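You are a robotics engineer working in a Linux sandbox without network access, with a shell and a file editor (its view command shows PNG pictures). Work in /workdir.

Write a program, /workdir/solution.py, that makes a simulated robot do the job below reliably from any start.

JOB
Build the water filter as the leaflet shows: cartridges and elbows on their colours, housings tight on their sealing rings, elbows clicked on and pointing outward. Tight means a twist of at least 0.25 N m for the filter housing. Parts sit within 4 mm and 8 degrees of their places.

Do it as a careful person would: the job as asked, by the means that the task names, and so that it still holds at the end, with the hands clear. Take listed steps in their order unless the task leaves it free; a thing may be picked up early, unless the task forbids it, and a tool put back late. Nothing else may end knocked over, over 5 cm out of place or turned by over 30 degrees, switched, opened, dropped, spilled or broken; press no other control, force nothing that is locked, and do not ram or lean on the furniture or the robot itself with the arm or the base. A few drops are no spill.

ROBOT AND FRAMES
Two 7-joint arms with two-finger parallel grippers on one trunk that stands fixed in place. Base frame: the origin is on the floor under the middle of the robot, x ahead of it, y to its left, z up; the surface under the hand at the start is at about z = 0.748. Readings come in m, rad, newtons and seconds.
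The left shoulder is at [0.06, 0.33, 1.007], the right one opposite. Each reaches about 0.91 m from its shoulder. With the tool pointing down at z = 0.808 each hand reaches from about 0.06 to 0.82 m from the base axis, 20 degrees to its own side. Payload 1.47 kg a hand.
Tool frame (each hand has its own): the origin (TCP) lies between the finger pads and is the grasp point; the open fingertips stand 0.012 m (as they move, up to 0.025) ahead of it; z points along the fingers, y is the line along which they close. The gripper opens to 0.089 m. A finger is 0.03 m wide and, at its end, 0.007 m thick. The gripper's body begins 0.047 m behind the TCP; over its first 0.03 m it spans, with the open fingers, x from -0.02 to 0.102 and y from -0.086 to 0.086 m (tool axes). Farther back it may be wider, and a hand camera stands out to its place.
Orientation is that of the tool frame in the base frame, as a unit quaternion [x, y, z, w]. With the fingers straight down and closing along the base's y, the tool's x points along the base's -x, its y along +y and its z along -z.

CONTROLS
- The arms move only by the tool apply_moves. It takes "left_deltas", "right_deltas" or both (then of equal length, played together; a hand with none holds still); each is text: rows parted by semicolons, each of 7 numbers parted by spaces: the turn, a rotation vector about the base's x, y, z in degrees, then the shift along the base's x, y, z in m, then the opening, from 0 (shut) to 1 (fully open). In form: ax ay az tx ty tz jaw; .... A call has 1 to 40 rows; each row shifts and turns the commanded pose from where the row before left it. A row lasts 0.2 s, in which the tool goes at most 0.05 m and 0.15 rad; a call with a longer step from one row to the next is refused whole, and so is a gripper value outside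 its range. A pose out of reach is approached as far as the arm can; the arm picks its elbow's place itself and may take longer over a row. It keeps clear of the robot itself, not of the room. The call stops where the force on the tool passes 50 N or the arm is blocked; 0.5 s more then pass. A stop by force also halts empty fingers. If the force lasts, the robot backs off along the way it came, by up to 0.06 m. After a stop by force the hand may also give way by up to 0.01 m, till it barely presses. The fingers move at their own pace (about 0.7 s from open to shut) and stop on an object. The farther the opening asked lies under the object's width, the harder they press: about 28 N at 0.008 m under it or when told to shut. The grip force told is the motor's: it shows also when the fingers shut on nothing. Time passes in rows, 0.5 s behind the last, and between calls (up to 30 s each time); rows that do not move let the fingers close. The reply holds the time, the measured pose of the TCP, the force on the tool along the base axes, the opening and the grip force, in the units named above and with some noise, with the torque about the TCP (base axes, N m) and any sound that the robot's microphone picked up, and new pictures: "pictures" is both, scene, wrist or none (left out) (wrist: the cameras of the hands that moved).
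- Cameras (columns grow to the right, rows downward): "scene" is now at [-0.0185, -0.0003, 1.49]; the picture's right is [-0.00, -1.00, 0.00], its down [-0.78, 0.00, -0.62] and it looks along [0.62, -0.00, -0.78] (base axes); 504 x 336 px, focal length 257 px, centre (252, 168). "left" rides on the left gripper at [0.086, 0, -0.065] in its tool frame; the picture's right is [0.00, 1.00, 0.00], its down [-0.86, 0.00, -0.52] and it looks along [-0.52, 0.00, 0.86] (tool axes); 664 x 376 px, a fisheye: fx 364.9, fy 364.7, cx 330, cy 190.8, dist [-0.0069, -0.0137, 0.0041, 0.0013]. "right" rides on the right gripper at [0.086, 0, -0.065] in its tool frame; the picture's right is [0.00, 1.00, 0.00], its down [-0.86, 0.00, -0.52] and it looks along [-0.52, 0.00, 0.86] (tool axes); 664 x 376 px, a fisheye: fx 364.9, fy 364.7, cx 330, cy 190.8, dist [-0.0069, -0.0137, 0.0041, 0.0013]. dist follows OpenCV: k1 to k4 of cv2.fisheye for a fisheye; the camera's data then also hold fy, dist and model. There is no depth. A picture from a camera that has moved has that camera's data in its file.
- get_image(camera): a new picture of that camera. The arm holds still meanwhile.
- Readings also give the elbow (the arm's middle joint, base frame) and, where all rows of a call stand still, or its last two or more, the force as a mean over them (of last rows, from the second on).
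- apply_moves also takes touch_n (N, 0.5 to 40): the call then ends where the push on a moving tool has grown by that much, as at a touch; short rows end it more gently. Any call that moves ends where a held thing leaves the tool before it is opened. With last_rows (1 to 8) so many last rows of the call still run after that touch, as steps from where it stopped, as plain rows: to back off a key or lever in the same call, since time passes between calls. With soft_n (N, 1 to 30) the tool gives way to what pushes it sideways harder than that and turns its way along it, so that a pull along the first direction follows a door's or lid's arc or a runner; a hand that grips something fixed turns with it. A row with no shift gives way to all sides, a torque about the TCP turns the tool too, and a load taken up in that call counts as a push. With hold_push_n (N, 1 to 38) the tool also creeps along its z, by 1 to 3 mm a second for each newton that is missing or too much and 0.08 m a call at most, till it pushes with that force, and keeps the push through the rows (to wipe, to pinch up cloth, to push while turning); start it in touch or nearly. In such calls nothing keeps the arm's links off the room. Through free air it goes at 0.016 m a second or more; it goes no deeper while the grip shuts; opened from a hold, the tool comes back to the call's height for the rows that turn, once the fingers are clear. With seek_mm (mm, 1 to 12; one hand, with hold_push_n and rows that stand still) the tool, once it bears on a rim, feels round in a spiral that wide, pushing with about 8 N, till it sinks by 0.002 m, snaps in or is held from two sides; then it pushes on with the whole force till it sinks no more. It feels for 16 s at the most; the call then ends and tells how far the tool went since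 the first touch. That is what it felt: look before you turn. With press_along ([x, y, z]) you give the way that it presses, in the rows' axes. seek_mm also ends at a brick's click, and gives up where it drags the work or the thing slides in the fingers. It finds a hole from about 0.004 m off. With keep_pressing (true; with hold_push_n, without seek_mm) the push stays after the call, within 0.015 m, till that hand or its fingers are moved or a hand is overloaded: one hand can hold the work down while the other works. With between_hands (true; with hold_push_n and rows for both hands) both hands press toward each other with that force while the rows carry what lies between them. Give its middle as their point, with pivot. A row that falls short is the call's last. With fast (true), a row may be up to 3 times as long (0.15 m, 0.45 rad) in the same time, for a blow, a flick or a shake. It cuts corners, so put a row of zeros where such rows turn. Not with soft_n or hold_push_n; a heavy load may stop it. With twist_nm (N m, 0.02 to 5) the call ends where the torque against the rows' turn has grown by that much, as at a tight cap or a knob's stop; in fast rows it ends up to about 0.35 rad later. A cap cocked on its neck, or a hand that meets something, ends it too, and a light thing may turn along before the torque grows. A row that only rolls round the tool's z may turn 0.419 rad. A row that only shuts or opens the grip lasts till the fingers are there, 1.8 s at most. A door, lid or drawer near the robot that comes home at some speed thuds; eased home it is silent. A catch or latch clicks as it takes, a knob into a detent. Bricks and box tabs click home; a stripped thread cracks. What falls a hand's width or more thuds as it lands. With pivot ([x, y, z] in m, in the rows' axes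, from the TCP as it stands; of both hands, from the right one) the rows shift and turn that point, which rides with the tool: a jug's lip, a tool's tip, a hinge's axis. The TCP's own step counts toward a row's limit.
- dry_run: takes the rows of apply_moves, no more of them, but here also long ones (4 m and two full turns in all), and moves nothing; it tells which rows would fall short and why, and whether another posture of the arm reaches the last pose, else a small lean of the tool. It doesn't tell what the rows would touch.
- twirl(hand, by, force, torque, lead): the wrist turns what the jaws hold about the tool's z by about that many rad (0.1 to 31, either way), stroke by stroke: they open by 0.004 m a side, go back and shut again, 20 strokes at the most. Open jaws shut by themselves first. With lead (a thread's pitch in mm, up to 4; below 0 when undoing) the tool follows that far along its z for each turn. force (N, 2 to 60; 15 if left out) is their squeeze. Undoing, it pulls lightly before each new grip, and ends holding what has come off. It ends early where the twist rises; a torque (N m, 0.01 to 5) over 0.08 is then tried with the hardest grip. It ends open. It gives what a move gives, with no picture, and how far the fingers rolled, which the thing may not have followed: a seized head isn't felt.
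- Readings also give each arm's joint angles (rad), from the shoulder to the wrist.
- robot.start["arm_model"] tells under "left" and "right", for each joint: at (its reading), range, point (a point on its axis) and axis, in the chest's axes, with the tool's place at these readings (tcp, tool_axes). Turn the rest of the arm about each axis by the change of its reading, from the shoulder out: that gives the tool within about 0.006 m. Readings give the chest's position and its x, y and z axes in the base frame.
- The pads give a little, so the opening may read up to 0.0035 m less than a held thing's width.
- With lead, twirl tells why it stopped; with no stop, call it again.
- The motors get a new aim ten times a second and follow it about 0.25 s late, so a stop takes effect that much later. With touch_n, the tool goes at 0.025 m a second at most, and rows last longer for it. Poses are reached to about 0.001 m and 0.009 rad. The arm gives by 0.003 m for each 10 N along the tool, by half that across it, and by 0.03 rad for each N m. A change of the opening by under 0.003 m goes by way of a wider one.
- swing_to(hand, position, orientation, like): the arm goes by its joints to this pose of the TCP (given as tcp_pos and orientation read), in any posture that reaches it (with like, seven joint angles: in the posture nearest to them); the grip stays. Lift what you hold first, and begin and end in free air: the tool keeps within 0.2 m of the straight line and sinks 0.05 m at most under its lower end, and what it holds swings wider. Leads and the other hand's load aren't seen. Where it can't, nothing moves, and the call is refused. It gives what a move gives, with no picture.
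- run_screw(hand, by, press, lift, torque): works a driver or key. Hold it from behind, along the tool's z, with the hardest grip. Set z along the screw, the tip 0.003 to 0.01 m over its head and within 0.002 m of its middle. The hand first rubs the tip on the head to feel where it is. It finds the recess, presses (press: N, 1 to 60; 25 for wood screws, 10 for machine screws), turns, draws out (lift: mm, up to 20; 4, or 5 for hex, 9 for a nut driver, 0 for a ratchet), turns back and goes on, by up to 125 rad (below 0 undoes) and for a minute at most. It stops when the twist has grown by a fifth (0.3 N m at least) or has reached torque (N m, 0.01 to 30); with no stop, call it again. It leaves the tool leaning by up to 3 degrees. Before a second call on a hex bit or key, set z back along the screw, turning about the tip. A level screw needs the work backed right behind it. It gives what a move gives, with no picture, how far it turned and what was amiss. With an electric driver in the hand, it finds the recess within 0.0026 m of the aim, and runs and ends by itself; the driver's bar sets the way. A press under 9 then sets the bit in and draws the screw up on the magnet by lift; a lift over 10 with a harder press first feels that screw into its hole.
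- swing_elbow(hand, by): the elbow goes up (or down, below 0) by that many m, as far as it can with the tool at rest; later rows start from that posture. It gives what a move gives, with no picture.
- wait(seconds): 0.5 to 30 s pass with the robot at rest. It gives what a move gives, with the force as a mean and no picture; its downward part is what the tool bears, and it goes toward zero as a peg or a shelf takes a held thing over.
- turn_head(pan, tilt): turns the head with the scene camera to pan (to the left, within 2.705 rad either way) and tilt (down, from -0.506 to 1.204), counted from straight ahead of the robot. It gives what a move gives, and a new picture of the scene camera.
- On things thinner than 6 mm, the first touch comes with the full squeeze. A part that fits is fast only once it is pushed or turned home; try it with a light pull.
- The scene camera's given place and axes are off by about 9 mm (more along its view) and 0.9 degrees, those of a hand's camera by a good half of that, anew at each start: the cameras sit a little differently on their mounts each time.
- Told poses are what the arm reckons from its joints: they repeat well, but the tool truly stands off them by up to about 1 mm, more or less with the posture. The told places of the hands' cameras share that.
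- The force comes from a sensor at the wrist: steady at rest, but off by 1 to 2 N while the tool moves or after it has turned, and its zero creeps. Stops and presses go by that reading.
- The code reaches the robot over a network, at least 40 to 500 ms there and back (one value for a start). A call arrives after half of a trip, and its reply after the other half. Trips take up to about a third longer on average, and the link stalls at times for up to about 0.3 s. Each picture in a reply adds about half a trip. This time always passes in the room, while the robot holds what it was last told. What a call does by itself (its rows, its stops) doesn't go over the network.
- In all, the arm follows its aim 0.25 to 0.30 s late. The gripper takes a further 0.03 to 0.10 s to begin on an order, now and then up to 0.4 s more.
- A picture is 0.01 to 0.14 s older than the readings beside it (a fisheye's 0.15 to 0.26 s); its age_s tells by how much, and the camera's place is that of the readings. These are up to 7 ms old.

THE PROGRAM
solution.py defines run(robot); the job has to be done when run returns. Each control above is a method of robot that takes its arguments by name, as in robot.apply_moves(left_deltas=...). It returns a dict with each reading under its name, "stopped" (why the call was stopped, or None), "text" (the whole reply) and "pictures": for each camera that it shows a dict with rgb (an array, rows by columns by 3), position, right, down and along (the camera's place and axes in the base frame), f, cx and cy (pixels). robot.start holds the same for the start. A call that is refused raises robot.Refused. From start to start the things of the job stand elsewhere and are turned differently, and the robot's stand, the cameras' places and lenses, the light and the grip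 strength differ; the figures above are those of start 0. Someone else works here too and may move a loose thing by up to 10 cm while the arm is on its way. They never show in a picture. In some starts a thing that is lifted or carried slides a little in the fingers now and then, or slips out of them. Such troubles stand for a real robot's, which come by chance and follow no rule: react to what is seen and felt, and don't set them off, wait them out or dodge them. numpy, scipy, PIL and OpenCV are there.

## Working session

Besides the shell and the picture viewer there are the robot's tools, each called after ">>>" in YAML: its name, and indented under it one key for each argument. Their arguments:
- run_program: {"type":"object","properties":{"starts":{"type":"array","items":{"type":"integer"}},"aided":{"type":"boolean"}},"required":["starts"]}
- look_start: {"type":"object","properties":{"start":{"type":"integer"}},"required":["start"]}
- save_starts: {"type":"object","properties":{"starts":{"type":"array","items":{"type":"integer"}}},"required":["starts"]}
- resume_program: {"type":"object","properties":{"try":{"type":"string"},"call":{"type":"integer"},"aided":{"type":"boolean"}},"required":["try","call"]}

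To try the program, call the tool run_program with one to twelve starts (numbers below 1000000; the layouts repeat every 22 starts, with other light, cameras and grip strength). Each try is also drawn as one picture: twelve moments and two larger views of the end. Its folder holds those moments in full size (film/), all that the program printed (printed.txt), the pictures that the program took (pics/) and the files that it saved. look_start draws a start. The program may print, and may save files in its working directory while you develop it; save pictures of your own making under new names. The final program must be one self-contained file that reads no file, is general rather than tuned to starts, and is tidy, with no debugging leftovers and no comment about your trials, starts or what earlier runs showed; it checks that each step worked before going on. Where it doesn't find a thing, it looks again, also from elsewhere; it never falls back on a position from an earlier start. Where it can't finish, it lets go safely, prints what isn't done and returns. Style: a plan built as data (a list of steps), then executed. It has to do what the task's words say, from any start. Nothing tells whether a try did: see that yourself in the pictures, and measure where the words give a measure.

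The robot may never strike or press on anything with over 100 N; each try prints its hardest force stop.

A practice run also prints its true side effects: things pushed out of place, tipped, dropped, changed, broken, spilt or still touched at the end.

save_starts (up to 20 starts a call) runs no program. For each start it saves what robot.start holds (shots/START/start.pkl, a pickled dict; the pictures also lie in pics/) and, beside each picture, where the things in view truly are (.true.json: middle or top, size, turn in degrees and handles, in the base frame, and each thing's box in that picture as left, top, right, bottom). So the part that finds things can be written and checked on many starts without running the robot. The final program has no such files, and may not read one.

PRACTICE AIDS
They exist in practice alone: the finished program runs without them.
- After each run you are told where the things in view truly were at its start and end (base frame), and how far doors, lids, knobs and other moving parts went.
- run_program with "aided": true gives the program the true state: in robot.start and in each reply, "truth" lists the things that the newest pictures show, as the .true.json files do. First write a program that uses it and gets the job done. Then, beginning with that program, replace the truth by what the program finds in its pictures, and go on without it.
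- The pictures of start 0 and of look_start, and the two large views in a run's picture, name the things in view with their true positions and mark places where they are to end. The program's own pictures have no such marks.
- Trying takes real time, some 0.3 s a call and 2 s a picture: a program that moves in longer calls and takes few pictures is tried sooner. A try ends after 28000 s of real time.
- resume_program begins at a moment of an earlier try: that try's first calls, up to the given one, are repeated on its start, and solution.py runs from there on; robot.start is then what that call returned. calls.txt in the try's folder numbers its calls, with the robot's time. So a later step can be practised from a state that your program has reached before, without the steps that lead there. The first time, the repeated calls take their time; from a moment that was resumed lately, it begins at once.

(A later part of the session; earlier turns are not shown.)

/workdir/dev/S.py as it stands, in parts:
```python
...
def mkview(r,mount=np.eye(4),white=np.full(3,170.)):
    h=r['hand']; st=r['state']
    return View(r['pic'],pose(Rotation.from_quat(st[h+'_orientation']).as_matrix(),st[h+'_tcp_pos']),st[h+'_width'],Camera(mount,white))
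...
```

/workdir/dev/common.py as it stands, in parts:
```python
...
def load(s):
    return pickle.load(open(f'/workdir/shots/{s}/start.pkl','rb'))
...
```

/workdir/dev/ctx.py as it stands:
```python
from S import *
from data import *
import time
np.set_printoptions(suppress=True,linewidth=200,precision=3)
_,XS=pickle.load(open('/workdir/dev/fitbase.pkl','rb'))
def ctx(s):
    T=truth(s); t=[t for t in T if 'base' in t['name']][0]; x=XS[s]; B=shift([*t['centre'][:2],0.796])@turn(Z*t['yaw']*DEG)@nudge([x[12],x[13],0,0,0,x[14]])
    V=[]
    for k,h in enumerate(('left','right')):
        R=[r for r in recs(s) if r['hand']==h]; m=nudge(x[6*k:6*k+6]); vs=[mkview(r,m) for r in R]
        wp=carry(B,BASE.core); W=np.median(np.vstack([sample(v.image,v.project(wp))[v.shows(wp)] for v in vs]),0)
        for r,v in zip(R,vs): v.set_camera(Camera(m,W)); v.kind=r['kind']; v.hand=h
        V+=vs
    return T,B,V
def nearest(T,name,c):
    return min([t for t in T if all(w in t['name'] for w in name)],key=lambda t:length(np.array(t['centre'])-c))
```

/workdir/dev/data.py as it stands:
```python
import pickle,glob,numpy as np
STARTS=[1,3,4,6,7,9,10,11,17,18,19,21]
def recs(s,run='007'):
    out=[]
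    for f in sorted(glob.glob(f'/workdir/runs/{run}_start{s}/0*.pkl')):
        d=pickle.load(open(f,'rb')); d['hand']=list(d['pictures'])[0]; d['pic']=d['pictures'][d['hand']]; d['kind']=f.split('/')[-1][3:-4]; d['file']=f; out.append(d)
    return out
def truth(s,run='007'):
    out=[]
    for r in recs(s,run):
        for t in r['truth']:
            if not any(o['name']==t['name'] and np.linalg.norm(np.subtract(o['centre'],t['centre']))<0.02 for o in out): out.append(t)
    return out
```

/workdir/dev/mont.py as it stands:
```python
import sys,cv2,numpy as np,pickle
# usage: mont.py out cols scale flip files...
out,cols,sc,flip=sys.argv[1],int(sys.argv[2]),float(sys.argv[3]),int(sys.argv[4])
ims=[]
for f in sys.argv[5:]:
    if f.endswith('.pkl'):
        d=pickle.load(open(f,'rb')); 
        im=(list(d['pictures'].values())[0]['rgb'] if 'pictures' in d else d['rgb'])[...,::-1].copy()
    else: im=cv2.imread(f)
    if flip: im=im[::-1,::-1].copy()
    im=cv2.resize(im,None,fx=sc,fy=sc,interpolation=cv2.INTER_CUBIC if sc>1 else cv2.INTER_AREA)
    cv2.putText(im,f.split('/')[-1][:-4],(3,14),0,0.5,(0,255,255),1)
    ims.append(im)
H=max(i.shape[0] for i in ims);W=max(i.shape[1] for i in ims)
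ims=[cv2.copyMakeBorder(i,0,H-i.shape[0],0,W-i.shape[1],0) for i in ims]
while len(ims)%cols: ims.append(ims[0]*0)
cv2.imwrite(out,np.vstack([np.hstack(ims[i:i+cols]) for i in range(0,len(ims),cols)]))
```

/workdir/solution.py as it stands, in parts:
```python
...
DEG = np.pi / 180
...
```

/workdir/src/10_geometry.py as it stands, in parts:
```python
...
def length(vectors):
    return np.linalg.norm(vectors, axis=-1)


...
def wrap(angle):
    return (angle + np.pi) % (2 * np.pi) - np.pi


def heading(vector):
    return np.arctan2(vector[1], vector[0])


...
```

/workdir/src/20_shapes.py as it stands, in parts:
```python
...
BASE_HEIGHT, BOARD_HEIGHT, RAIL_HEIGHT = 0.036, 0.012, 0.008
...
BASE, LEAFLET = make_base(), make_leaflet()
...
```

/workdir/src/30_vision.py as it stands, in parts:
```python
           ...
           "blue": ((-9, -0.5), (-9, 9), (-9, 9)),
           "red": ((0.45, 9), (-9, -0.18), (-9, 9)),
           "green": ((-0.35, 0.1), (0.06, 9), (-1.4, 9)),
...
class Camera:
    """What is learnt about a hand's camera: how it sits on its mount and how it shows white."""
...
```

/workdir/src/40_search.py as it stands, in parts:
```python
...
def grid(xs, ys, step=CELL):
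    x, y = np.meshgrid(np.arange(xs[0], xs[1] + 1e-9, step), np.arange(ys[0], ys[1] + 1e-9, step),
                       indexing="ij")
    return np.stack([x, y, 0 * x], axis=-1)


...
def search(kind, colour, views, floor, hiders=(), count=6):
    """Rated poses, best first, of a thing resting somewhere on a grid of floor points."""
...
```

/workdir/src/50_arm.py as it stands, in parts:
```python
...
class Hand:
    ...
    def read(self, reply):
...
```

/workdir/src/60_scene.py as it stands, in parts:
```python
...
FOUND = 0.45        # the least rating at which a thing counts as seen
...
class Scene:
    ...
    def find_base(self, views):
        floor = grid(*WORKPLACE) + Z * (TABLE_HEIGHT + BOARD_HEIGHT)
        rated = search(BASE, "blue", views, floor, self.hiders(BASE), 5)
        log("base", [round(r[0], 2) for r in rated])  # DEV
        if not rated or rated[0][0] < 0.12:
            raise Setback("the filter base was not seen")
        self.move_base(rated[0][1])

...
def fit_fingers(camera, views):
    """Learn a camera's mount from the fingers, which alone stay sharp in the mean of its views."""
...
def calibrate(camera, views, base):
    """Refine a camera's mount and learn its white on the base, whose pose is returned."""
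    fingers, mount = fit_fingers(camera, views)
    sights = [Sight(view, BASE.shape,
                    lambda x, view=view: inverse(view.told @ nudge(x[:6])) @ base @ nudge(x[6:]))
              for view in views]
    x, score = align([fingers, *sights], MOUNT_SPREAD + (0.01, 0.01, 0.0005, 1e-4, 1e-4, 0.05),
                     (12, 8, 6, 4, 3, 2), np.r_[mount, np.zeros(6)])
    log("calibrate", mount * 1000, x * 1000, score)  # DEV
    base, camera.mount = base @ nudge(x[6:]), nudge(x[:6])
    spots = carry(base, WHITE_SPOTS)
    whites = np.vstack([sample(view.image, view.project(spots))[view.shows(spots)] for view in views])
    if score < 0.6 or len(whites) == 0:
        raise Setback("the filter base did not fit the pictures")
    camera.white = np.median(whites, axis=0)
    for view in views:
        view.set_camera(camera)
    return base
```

View /workdir/dev/a.png

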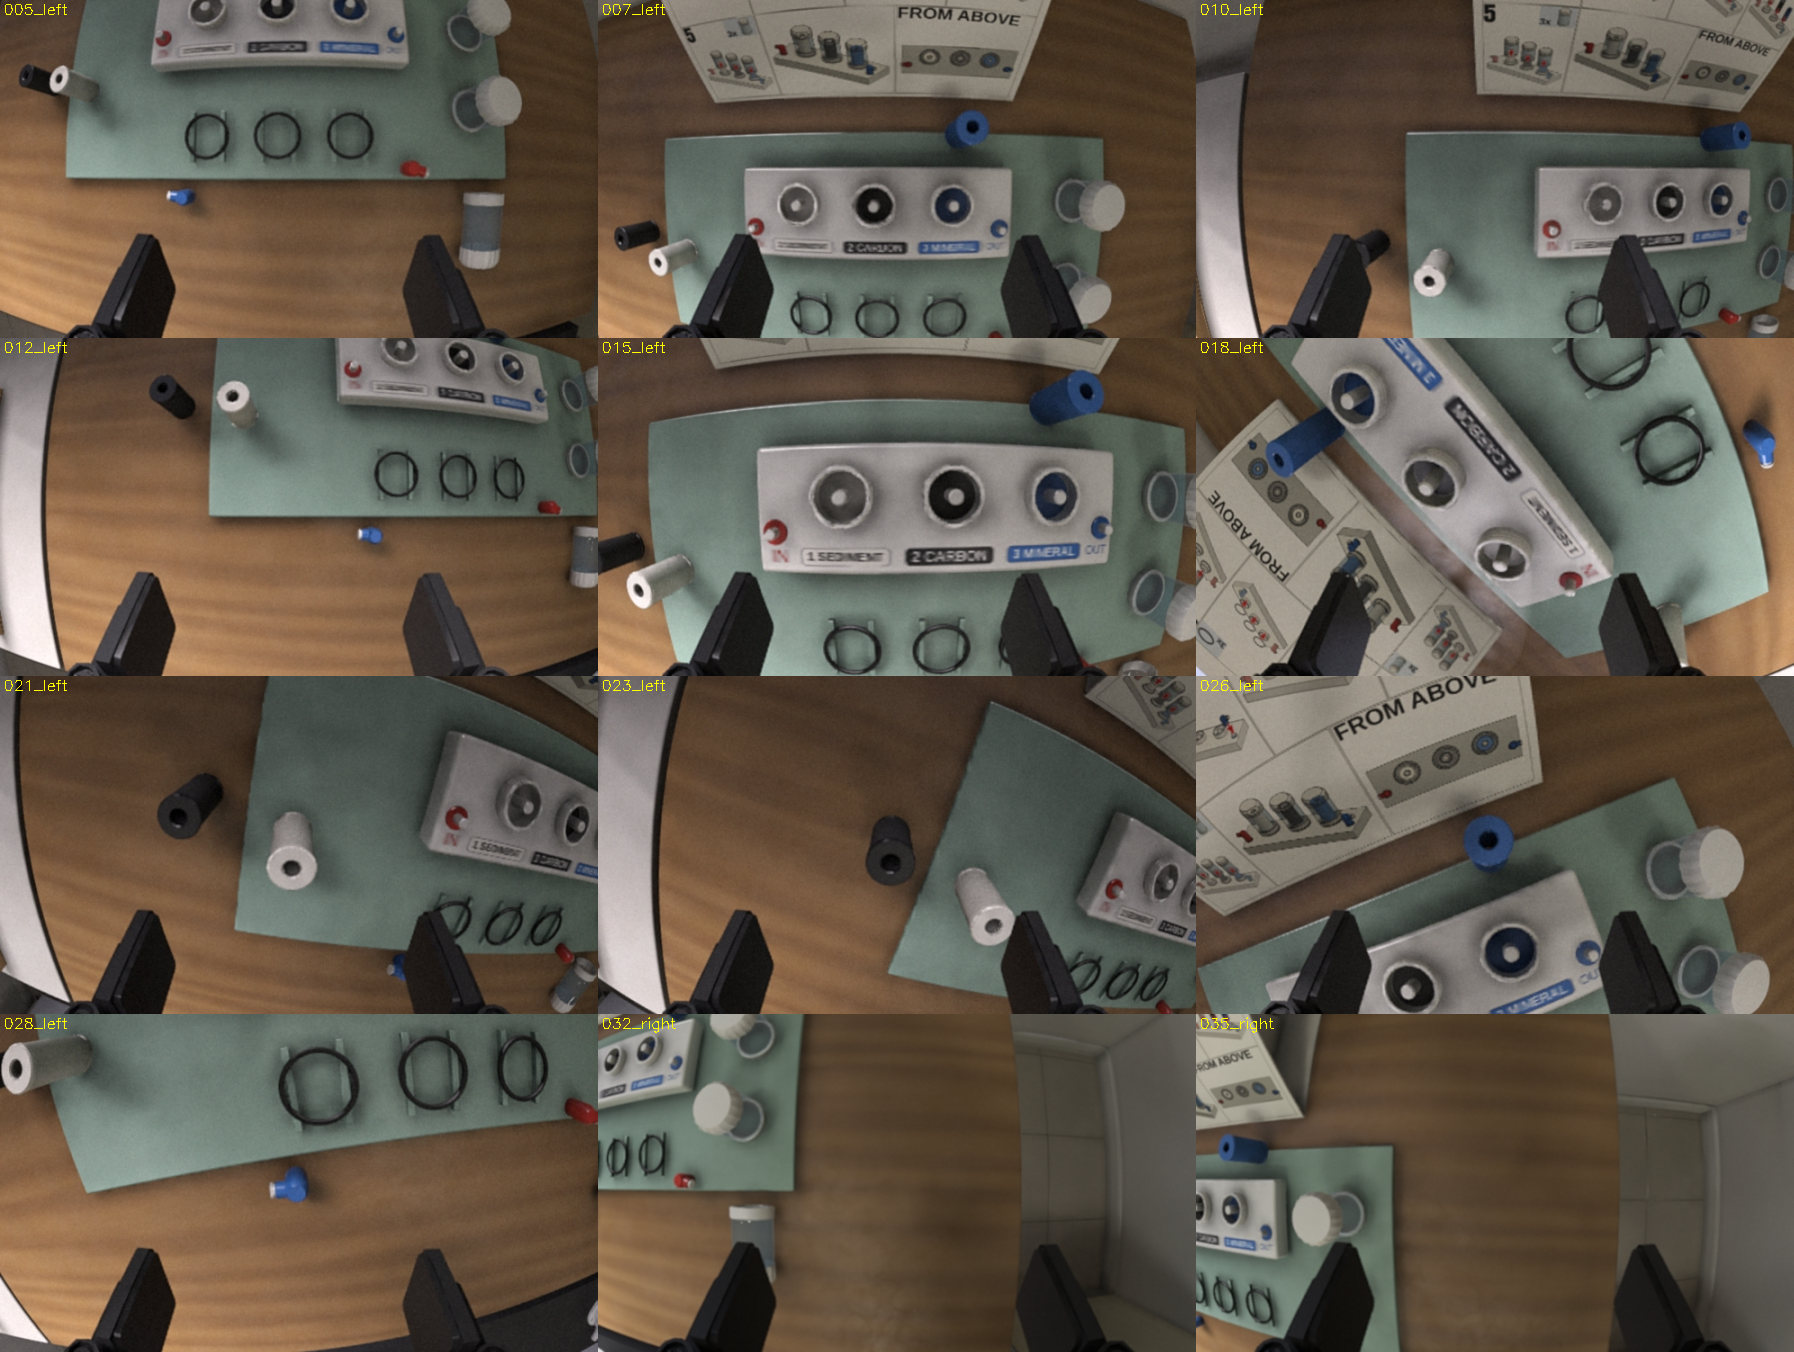

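```bash
cd /workdir && python dev/mont.py dev/b.png 3 0.9 0 runs/006_start0/{000e,002e,004e,007r,009r,010r,013c,015c,016c,019h,020h,021h}.pkl; python - <<'E'
import json,glob
for s in range(22):
    seen=[]
    for f in glob.glob(f'/workdir/shots/{s}/pics/*.true.json'):
        d=json.load(open(f))
        d=d if isinstance(d,list) else d.get('things',d)
        for t in d:
            if not any(o['name']==t['name'] and abs(o['centre'][0]-t['centre'][0])+abs(o['centre'][1]-t['centre'][1])<0.02 for o in seen): seen.append(t)
    print(s,' | '.join(f"{t['name'].replace('filter ','').replace(' connector','').replace('cartridge','c').replace('housing','H').replace('elbow','e')} {t['centre'][0]:.2f},{t['centre'][1]:.2f}"+(f" L{t['yaw']:.0f}" if t.get('tilt',0)>30 else '')+(f" y{t['yaw']:.0f}" if 'base' in t['name'] else '') for t in seen if any(w in t['name'] for w in('cartridge','housing','elbow','base'))))
E
```

```text
0 base 0.67,0.04 y-90 | white c 0.76,0.14 | black c 0.72,0.41 | blue c 0.48,0.21 | H 0.41,-0.14 L96 | H 0.76,-0.18 | H 0.56,-0.29 | red e 0.45,-0.03 | blue e 0.44,0.12
1 base 0.68,0.11 y-90 | white c 0.85,0.38 L88 | black c 0.44,0.23 | blue c 0.44,0.32 | H 0.41,-0.14 L93 | H 0.84,-0.20 L-94 | H 0.67,-0.30 L180 | red e 0.45,-0.07 L89 | blue e 0.76,0.23
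2 base 0.67,0.03 y-89 | white c 0.50,0.29 | black c 0.72,0.25 | blue c 0.47,0.41 L3 | H 0.62,-0.38 L0 | H 0.73,-0.21 | H 0.40,-0.22 L-89 | red e 0.74,-0.29 | blue e 0.56,0.26
3 base 0.71,-0.05 y-87 | white c 0.45,-0.08 L-83 | black c 0.77,0.36 | blue c 0.63,0.22 | H 0.74,-0.42 | H 0.62,-0.34 | H 0.46,-0.28 L-80 | red e 0.74,-0.28 | blue e 0.48,0.09 L-85
4 base 0.72,0.10 y-90 | white c 0.47,0.08 | black c 0.88,0.39 L93 | blue c 0.66,0.30 | H 0.71,-0.28 | H 0.73,-0.16 | H 0.56,-0.14 | red e 0.81,0.09 | blue e 0.53,0.34
5 base 0.67,0.02 y-89 | white c 0.42,0.16 | black c 0.60,0.31 | blue c 0.76,0.22 | H 0.69,-0.39 L8 | H 0.42,-0.22 L-95 | H 0.58,-0.26 | red e 0.43,-0.08 | blue e 0.74,0.39
6 base 0.68,0.01 y-90 | white c 0.58,0.23 | black c 0.42,0.22 L92 | blue c 0.49,0.31 | H 0.42,-0.26 L86 | H 0.81,-0.35 L45 | H 0.41,-0.06 | red e 0.43,0.02 | blue e 0.45,0.15 L88
7 base 0.67,-0.06 y-90 | white c 0.50,0.22 | black c 0.61,0.30 | blue c 0.53,0.11 | H 0.54,-0.38 | H 0.40,-0.26 L-85 | H 0.82,-0.39 L-109 | red e 0.65,-0.27 | blue e 0.44,-0.10
8 base 0.68,0.04 y-90 | white c 0.42,0.16 L-90 | black c 0.66,0.30 | blue c 0.54,0.33 | H 0.54,-0.20 | H 0.72,-0.37 L175 | H 0.61,-0.34 L0 | red e 0.44,-0.06 | blue e 0.51,0.27
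9 base 0.67,0.14 y-90 | white c 0.60,0.42 | black c 0.62,0.51 | blue c 0.77,0.04 | H 0.56,-0.12 | H 0.68,-0.13 | H 0.40,-0.14 L89 | red e 0.48,-0.03 | blue e 0.45,0.26
10 base 0.67,0.09 y-90 | white c 0.49,0.36 | black c 0.43,0.30 | blue c 0.57,0.33 | H 0.44,0.05 | H 0.48,-0.19 | H 0.72,-0.13 | red e 0.57,-0.26 L2 | blue e 0.54,0.44 L-171
11 base 0.67,0.04 y-90 | white c 0.64,0.34 | black c 0.83,0.35 L-90 | blue c 0.55,0.34 | H 0.43,-0.06 | H 0.49,-0.16 | H 0.72,-0.18 | red e 0.75,-0.31 L9 | blue e 0.46,0.07
12 base 0.67,0.09 y-90 | white c 0.62,0.38 | black c 0.44,0.23 | blue c 0.39,0.29 L93 | H 0.41,0.04 | H 0.58,-0.16 | H 0.75,-0.13 | red e 0.72,-0.24 | blue e 0.70,0.46
13 base 0.72,0.04 y-90 | white c 0.47,0.22 | black c 0.50,0.31 | blue c 0.77,0.40 | H 0.58,-0.27 | H 0.45,-0.11 L-85 | H 0.60,-0.18 | red e 0.48,0.12 | blue e 0.73,0.27
14 base 0.71,0.05 y-91 | white c 0.56,0.28 | black c 0.68,0.34 | blue c 0.79,0.25 | H 0.54,-0.26 | H 0.57,-0.15 | H 0.65,-0.25 | red e 0.67,-0.18 | blue e 0.51,0.33
15 base 0.67,0.02 y-91 | white c 0.42,0.10 | black c 0.65,0.29 | blue c 0.48,0.28 | H 0.53,-0.37 L-178 | H 0.72,-0.30 | H 0.65,-0.21 | red e 0.47,-0.19 | blue e 0.57,0.32
16 base 0.66,0.10 y-88 | white c 0.47,0.38 | black c 0.74,0.39 | blue c 0.53,0.27 | H 0.48,-0.16 | H 0.64,-0.21 | H 0.76,-0.18 | red e 0.41,0.09 | blue e 0.52,-0.05
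17 base 0.67,-0.06 y-90 | white c 0.76,-0.13 | black c 0.56,0.18 | blue c 0.66,0.20 | H 0.42,-0.12 | H 0.64,-0.46 L5 | H 0.82,-0.34 L-91 | red e 0.70,-0.27 | blue e 0.42,-0.01
18 base 0.72,0.17 y-91 | white c 0.47,0.22 | black c 0.56,0.49 | blue c 0.65,0.47 | H 0.57,-0.15 | H 0.52,-0.05 | H 0.70,-0.08 | red e 0.69,-0.24 | blue e 0.83,0.44
19 base 0.72,0.14 y-90 | white c 0.61,0.42 | black c 0.79,0.35 | blue c 0.60,0.30 | H 0.47,-0.03 | H 0.80,-0.11 | H 0.61,-0.27 L-3 | red e 0.76,-0.22 | blue e 0.53,0.39
20 base 0.67,-0.01 y-90 | white c 0.67,0.36 | black c 0.49,0.27 | blue c 0.83,0.28 L90 | H 0.79,-0.39 L30 | H 0.75,-0.24 | H 0.42,-0.15 | red e 0.76,-0.14 | blue e 0.73,0.34
21 base 0.68,0.09 y85 | white c 0.76,0.30 | black c 0.41,0.28 L-85 | blue c 0.77,0.36 | H 0.49,-0.21 | H 0.62,-0.24 | H 0.62,-0.14 | red e 0.42,0.12 | blue e 0.51,0.22
```

View /workdir/dev/b.png

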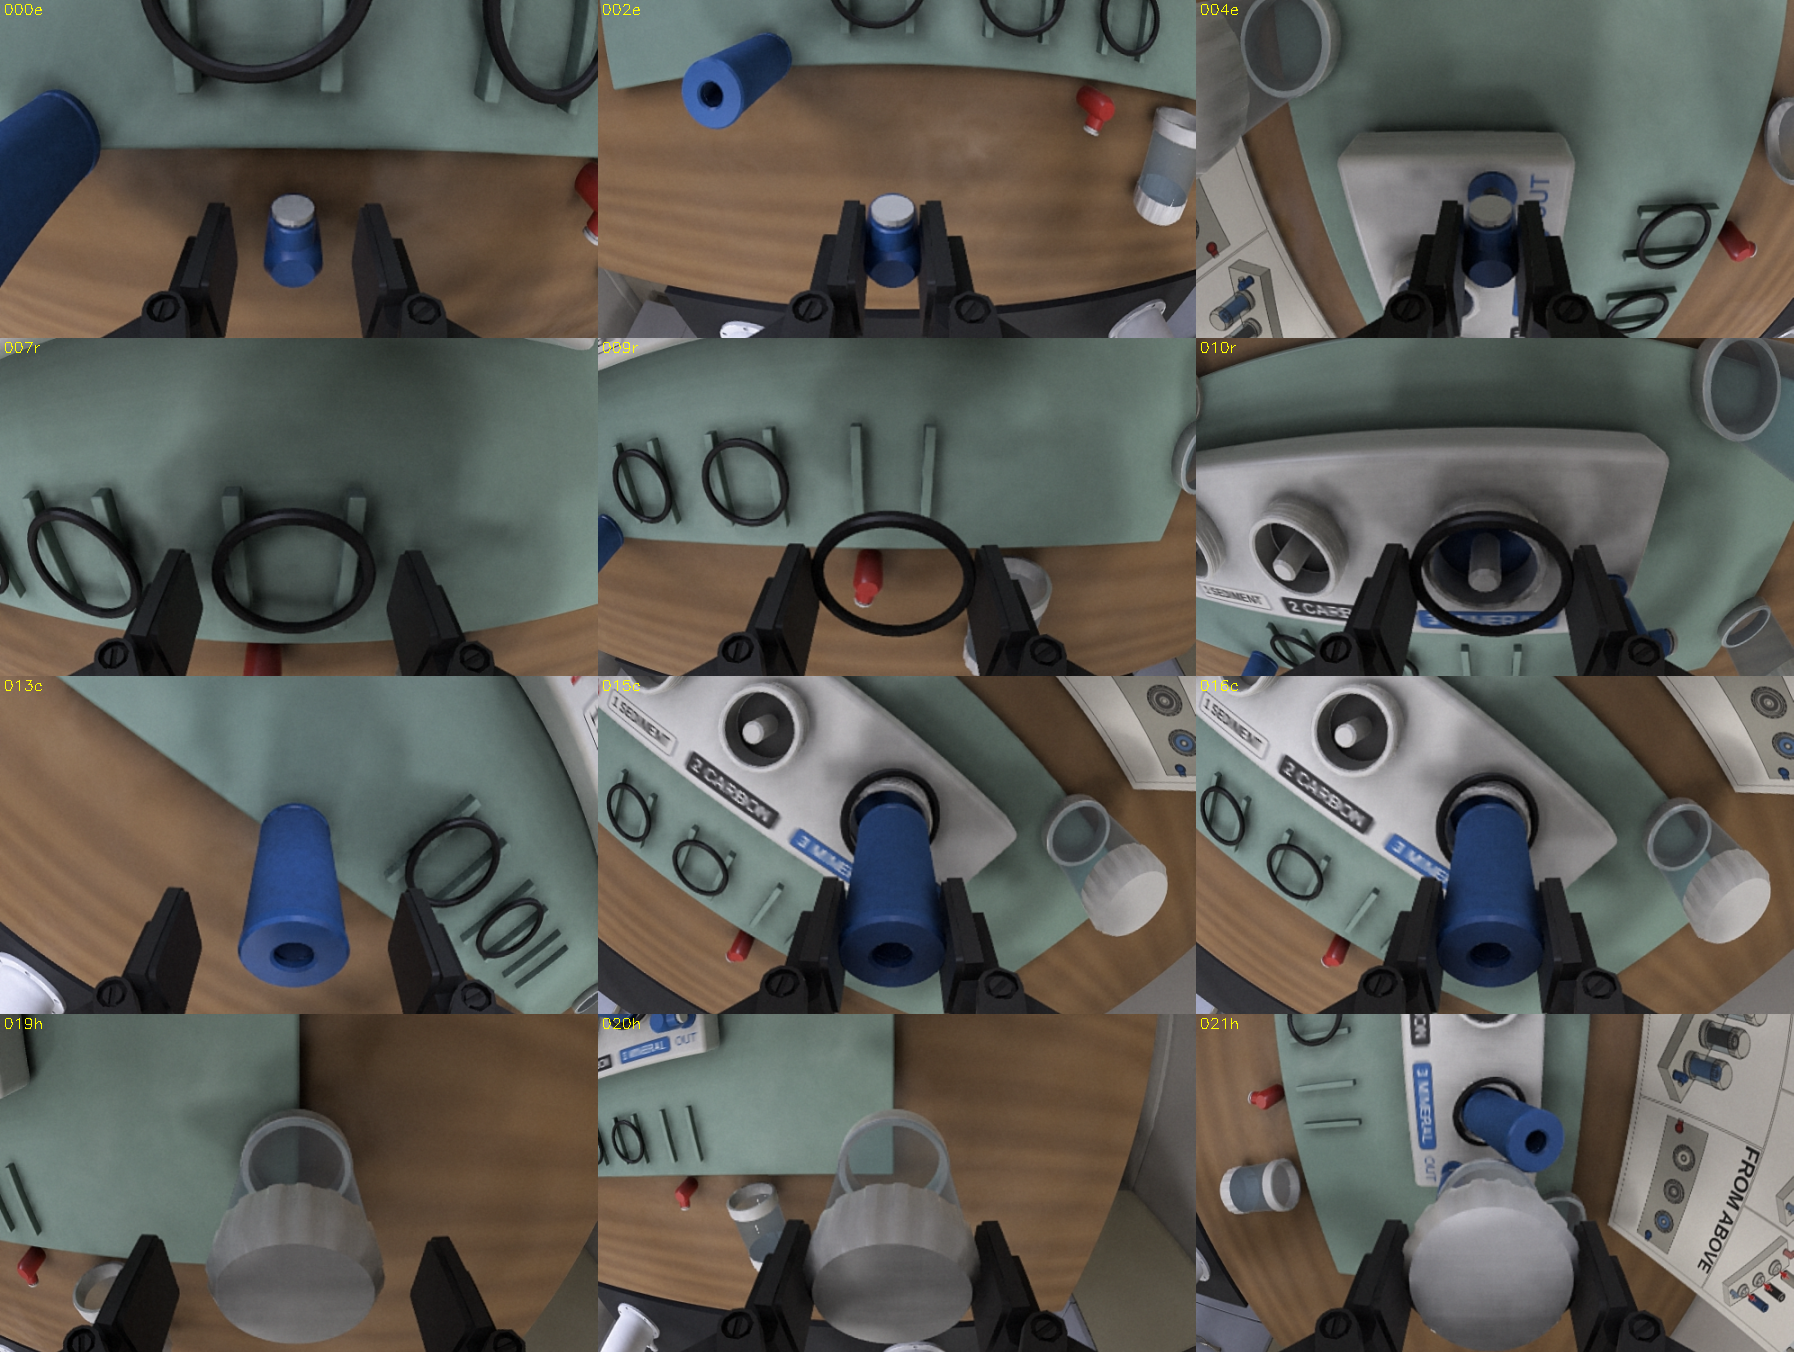

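```bash
cd /workdir && grep -E "^base|^calibrate|^[0-9]+$|BAD|time" dev/o.txt | cut -c1-220 | head -50; cat dev/t2.py
```

```text
1
base [0.81, 0.81, 0.29, np.float64(0.28), np.float64(0.26), np.float64(0.26), 0.11, np.float64(0.1), np.float64(0.09), np.float64(0.08)]
calibrate [ 2.3809  1.0964  6.1174 -3.1094  6.9536 -2.9235] [ 3.0841  1.1521  6.119  -2.0829  1.9646 -0.115  -1.488   0.1425  0.5064  0.0038 -0.0114 -1.5968] 0.8331
base [0.87, 0.87, np.float64(0.26), 0.21, 0.21, np.float64(0.21)]
calibrate [ 0.361   0.0888  6.0551 -1.2254  1.2357  6.8415] [ 0.6002  0.3306  5.932   1.531   0.0524  8.6689 -0.2647  1.1693 -0.0723 -0.0026  0.0007 -1.5493] 0.8646
time 27.269145250320435
3
base [np.float64(0.66), np.float64(0.66), np.float64(0.08), np.float64(0.07), np.float64(0.02), np.float64(0.02)]
calibrate [  4.1673   1.9179 -11.8277  -2.0778  10.6977  -5.3026] [  4.4984   1.354  -11.623   -7.0057   8.0192  -6.1771  -0.1096  -1.2231   0.0842  -0.0069   0.0033   0.1924] 0.9459
base [0.95, 0.95, 0.11, np.float64(0.1), 0.07, np.float64(0.07)]
calibrate [-0.2342 -3.1855 -2.8296 -1.347   3.7928  3.6979] [-0.4015 -3.7978 -2.5415 -7.6727  5.8335  4.4598  0.6243 -1.7556 -0.4473 -0.0021 -0.014  -0.3641] 0.9454
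time 21.731403350830078
4
base [0.92, 0.92, np.float64(0.16), np.float64(0.12), np.float64(0.06), np.float64(0.05), np.float64(0.04), np.float64(0.02)]
calibrate [  1.4353   3.2225   7.4954  -4.4922   7.589  -12.2688] [  1.0763   3.0549   7.5823  -6.7354  10.1569 -13.7876   0.8437  -0.6539  -0.9324  -0.0021   0.0177   0.8899] 0.9236
base [0.96, 0.96, 0.94, 0.94, 0.94, 0.94, 0.15, 0.15, np.float64(0.11), np.float64(0.06)]
calibrate [ 1.0863  5.1552 -7.3021 -2.092   5.1157  3.9175] [ 0.7328  5.3024 -7.3838 -0.5072  7.5302  2.9582  0.1554  0.2303  0.1663 -0.0008  0.0074 -0.2719] 0.946
time 21.580085039138794
6
base [np.float64(0.85), np.float64(0.85), np.float64(0.65), np.float64(0.28), 0.08, np.float64(0.07), np.float64(0.05), np.float64(0.04)]
calibrate [ -1.2602   0.015    9.8595  -4.017    4.1935 -13.4266] [ -1.8262   0.0809   9.8803  -3.6223   8.2725 -16.3248   1.1981   0.6049  -0.0408  -0.0075   0.0001   2.9579] 0.9401
base [np.float64(0.64), np.float64(0.64), np.float64(0.62), np.float64(0.62), 0.13, 0.12, np.float64(0.09), np.float64(0.03)]
calibrate [-3.6246  2.0113  3.0143 -4.5998 -6.4063 -6.3554] [-3.8066  1.9883  3.0108 -4.9576 -4.7041 -6.7808  0.3759 -0.3628 -0.6225 -0.0043 -0.0105  0.8666] 0.9269
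time 20.840492248535156
7
base [np.float64(0.67), np.float64(0.18), np.float64(0.16), np.float64(0.14), np.float64(0.13), np.float64(0.12)]
calibrate [-3.6846 -1.6776  2.2038  1.5061  4.7454  2.4122] [-4.431  -1.6493  2.2358  1.7222 10.4498  0.4634  1.5984  0.6101 -0.1319 -0.006   0.0053  2.2776] 0.9468
base [np.float64(0.86), np.float64(0.86), np.float64(0.86), np.float64(0.86), np.float64(0.69), np.float64(0.68), 0.16, 0.14, np.float64(0.07), np.float64(0.03)]
calibrate [ 3.8929  1.9622  3.1631 -3.5622  3.3583 -5.8229] [ 3.9056  1.9075  3.1806 -4.1909  3.1866 -6.2724 -0.0647 -0.2311 -0.7335 -0.0119 -0.0157  0.549 ] 0.9193
time 22.9851233959198
from ctx import *
for s in STARTS:
    T,B,V=ctx(s)
    for h in('left','right'):
        vs=[v for v in V if v.hand==h][:4]; m=np.mean([v.image for v in vs],0); v=vs[0]
        P=carry(v.tool,[(x,y*.0444,z) for x in(-.008,0,.008) for y in(1,-1) for z in(-.005,.003)]); f=np.median(sample(m,v.project(P)),0)/v.white
        lab=np.vstack([sample(v.image,v.project(carry(B,BASE.core)))[v.shows(carry(B,BASE.core))]/v.white for v in vs])
        c=carry(B@NECKS['blue'],circle(.014,.008,gap=1)[:,:3]); fl=np.vstack([sample(v.image,v.project(c))[v.shows(c)]/v.white for v in vs])
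        print(s,h,'cast %.2f finger %.2f'%(np.log(v.white[0]/v.white[2]),np.log(f[0]/f[2])),len(lab),np.quantile(np.log(lab[:,0]/lab[:,2]),[.2,.5,.8]) if len(lab) else '',np.quantile(np.log(fl[:,0]/fl[:,2]),[.2,.5,.8]))
```

```bash
cd /workdir && python - <<'E'
import re
p='src/30_vision.py'; s=open(p).read()
s=s.replace('''           "red": (''','''           "bluish": ((-9, -0.3), (-9, 9), (-9, 9)),
           "red": (''')
open(p,'w').write(s)
p='src/60_scene.py'; s=open(p).read()
s=s.replace('search(BASE, "blue", views','search(BASE, "bluish", views').replace("rated[0][0] < 0.12","rated[0][0] < FOUND").replace("[round(r[0], 2) for r in rated]","np.array([r[0] for r in rated])")
open(p,'w').write(s)
p='dev/ctx.py'; s=open(p).read()
s=s.replace("BASE.core","WHITE_SPOTS"); open(p,'w').write(s)
E
export OMP_NUM_THREADS=1 OPENBLAS_NUM_THREADS=1; cd dev; python t_scene.py > o.txt 2>&1; grep -E "^base|^[0-9]+$|BAD|time|Error|Setback" o.txt | cut -c1-150 | paste - - - - | cut -c1-250
```

```text
    raise Setback("the filter base did not fit the pictures")	S.Setback: the filter base did not fit the pictures	S.Setback: the filter base did not fit the pictures	
```

```bash
cd /workdir/dev && export OMP_NUM_THREADS=1 OPENBLAS_NUM_THREADS=1; cat > t3.py <<'E'
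from t_scene import *
def one(s):
  out=''
  T=truth(s); t=[t for t in T if 'base' in t['name']][0]
  for k,h in enumerate(('left','right')):
    R=[r for r in recs(s) if r['hand']==h]; vs=[mkview(r) for r in R[:4]]; cam=Camera(); fit_fingers(cam,vs)
    floor = grid(*WORKPLACE) + Z * (TABLE_HEIGHT + BOARD_HEIGHT)
    for col in('blue','bluish'):
        t0=time.time(); r=search(BASE,col,vs,floor,(),5)
        out+=f"{s} {h} {col} {[(round(float(a),2),int(1000*length(f[:2,3]-t['centre'][:2])),int(wrap(heading(f[:3,0])-t['yaw']*DEG)/DEG)) for a,f in r[:5]]} {time.time()-t0:.1f}\n"
  return out
if __name__=='__main__':
    for o in Pool(2).imap(one,STARTS): print(o,end='')
E
python t3.py
```

```text
1 left blue [(0.81, 0, 0), (0.81, 0, 0), (0.29, 604, -175), (0.28, 613, 179), (0.26, 22, -179)] 5.8
1 left bluish [(0.47, 88, 0), (0.47, 88, 0), (0.33, 90, -179), (0.33, 90, -179), (0.21, 171, 0)] 6.4
1 right blue [(0.87, 2, 0), (0.87, 2, 0), (0.26, 22, 172), (0.21, 288, -174), (0.21, 289, -170)] 1.6
1 right bluish [(0.57, 21, -179), (0.32, 22, 172), (0.21, 289, -170), (0.2, 55, -83), (0.18, 281, -173)] 3.7
3 left blue [(0.66, 1, 0), (0.66, 1, 0), (0.08, 169, -154), (0.07, 167, -155), (0.02, 178, -100)] 2.9
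3 left bluish [(0.93, 1, 0), (0.93, 1, 0), (0.09, 169, -154), (0.08, 173, -157), (0.05, 224, -157)] 2.5
3 right blue [(0.95, 3, 0), (0.95, 3, 0), (0.11, 203, 178), (0.1, 145, -113), (0.07, 212, -156)] 2.8
3 right bluish [(0.95, 3, 0), (0.95, 3, 0), (0.93, 3, 0), (0.93, 3, 0), (0.11, 203, 178)] 3.8
4 left blue [(0.92, 2, 0), (0.92, 2, 0), (0.16, 154, 174), (0.12, 136, -109), (0.06, 100, 87)] 3.1
4 left bluish [(0.92, 2, 0), (0.92, 2, 0), (0.14, 157, 170), (0.13, 129, -114), (0.08, 95, 86)] 2.8
4 right blue [(0.96, 1, 0), (0.96, 1, 0), (0.94, 1, 0), (0.94, 1, 0), (0.94, 1, 0)] 3.8
4 right bluish [(0.94, 1, 0), (0.94, 1, 0), (0.15, 155, 173), (0.15, 165, 165), (0.14, 369, 29)] 2.7
6 left blue [(0.85, 1, 0), (0.85, 1, 0), (0.65, 1, 0), (0.28, 4, 0), (0.08, 333, 172)] 3.2
6 left bluish [(0.9, 1, 0), (0.9, 1, 0), (0.09, 246, -174), (0.08, 334, 173), (0.07, 287, -160)] 2.9
6 right blue [(0.64, 1, 0), (0.64, 1, 0), (0.62, 1, 0), (0.62, 1, 0), (0.13, 321, 174)] 3.1
6 right bluish [(0.93, 1, 0), (0.93, 1, 0), (0.93, 1, 0), (0.93, 1, 0), (0.13, 321, 174)] 3.6
7 left blue [(0.67, 1, 0), (0.18, 7, 0), (0.16, 139, -94), (0.14, 138, -96), (0.13, 185, -11)] 2.3
7 left bluish [(0.95, 1, 0), (0.95, 1, 0), (0.23, 136, -99), (0.17, 138, -95), (0.13, 185, -11)] 2.1
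7 right blue [(0.86, 1, 0), (0.86, 1, 0), (0.86, 1, 0), (0.86, 1, 0), (0.69, 1, 0)] 4.1
7 right bluish [(0.92, 1, 0), (0.92, 1, 0), (0.91, 1, 0), (0.91, 1, 0), (0.17, 171, -167)] 3.8
9 left blue [(0.72, 2, 0), (0.24, 4, 3), (0.17, 148, -2), (0.16, 110, 22), (0.03, 246, -7)] 2.5
9 left bluish [(0.88, 2, 0), (0.88, 2, 0), (0.2, 163, -13), (0.17, 148, -2), (0.16, 110, 22)] 3.0
9 right blue [(0.2, 139, -8), (0.18, 140, 0), (0.03, 149, -104), (0.03, 243, -9)] 1.3
9 right bluish [(0.91, 1, 0), (0.91, 1, 0), (0.19, 140, -8), (0.19, 140, 0), (0.04, 239, -10)] 2.0
10 left blue [(0.9, 0, 0), (0.9, 0, 0), (0.9, 0, 0), (0.9, 0, 0), (0.9, 0, 0)] 3.9
10 left bluish [(0.9, 0, 0), (0.9, 0, 0), (0.16, 160, -128), (0.16, 161, -130), (0.08, 173, -123)] 3.3
10 right blue [(0.17, 342, 0), (0.15, 211, 173)] 0.9
10 right bluish [(0.94, 2, 0), (0.94, 2, 0), (0.18, 206, 174), (0.16, 180, -161)] 1.5
11 left blue [(0.72, 2, 0), (0.21, 6, 0), (0.08, 203, 0), (0.07, 279, -81), (0.06, 278, -89)] 2.4
11 left bluish [(0.94, 2, 0), (0.94, 2, 0), (0.09, 278, -89), (0.08, 203, 0), (0.07, 315, -58)] 3.3
11 right blue [(0.22, 3, 0), (0.22, 3, 0), (0.16, 170, -8), (0.15, 382, 5), (0.14, 385, 8)] 2.6
11 right bluish [(0.85, 3, 0), (0.85, 3, 0), (0.85, 3, 0), (0.85, 3, 0), (0.17, 411, 20)] 3.3
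17 left blue [(0.93, 1, 0), (0.93, 1, 0), (0.92, 1, 0), (0.92, 1, 0), (0.12, 161, -162)] 3.8
17 left bluish [(0.92, 1, 0), (0.92, 1, 0), (0.12, 161, -162), (0.12, 161, -166), (0.09, 149, -96)] 4.0
17 right blue [(0.9, 1, 0), (0.9, 1, 0), (0.88, 1, 0), (0.88, 1, 0), (0.14, 186, 178)] 3.3
17 right bluish [(0.88, 1, 0), (0.88, 1, 0), (0.14, 182, 174), (0.13, 185, 169), (0.09, 277, -30)] 2.9
18 left blue [(0.84, 3, 0), (0.84, 3, 0), (0.78, 3, 0), (0.78, 3, 0), (0.1, 333, 114)] 3.7
18 left bluish [(0.78, 3, 0), (0.78, 3, 0), (0.12, 166, 162), (0.11, 172, 166), (0.11, 122, 108)] 3.0
18 right blue [(0.9, 2, 0), (0.9, 2, 0), (0.9, 2, 0), (0.9, 2, 0), (0.05, 129, 167)] 1.8
18 right bluish [(0.9, 2, 0), (0.9, 2, 0), (0.06, 173, 164), (0.05, 129, 167), (0.04, 252, -35)] 1.7
19 left blue [(0.53, 3, 0), (0.53, 3, 0), (0.16, 119, -90), (0.16, 134, -85), (0.15, 120, -90)] 2.6
19 left bluish [(0.88, 3, 0), (0.88, 3, 0), (0.88, 3, 0), (0.88, 3, 0), (0.17, 126, -90)] 3.8
19 right blue [(0.18, 153, -174), (0.18, 151, -173), (0.17, 163, -178), (0.16, 161, -178)] 1.6
19 right bluish [(0.9, 2, 0), (0.9, 2, 0), (0.9, 2, 0), (0.9, 2, 0), (0.18, 163, -178)] 3.0
21 left blue [(0.9, 1, 0), (0.9, 1, 0), (0.87, 1, 0), (0.87, 1, 0), (0.14, 211, 6)] 3.6
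21 left bluish [(0.9, 1, 0), (0.9, 1, 0), (0.14, 214, 2), (0.13, 218, -17), (0.07, 175, 35)] 3.0
21 right blue [(0.14, 178, 33), (0.14, 217, -16), (0.12, 230, -20), (0.06, 172, 37)] 1.5
21 right bluish [(0.86, 2, 0), (0.86, 2, 0), (0.71, 2, 0), (0.71, 2, 0), (0.17, 229, -24)] 3.1
```

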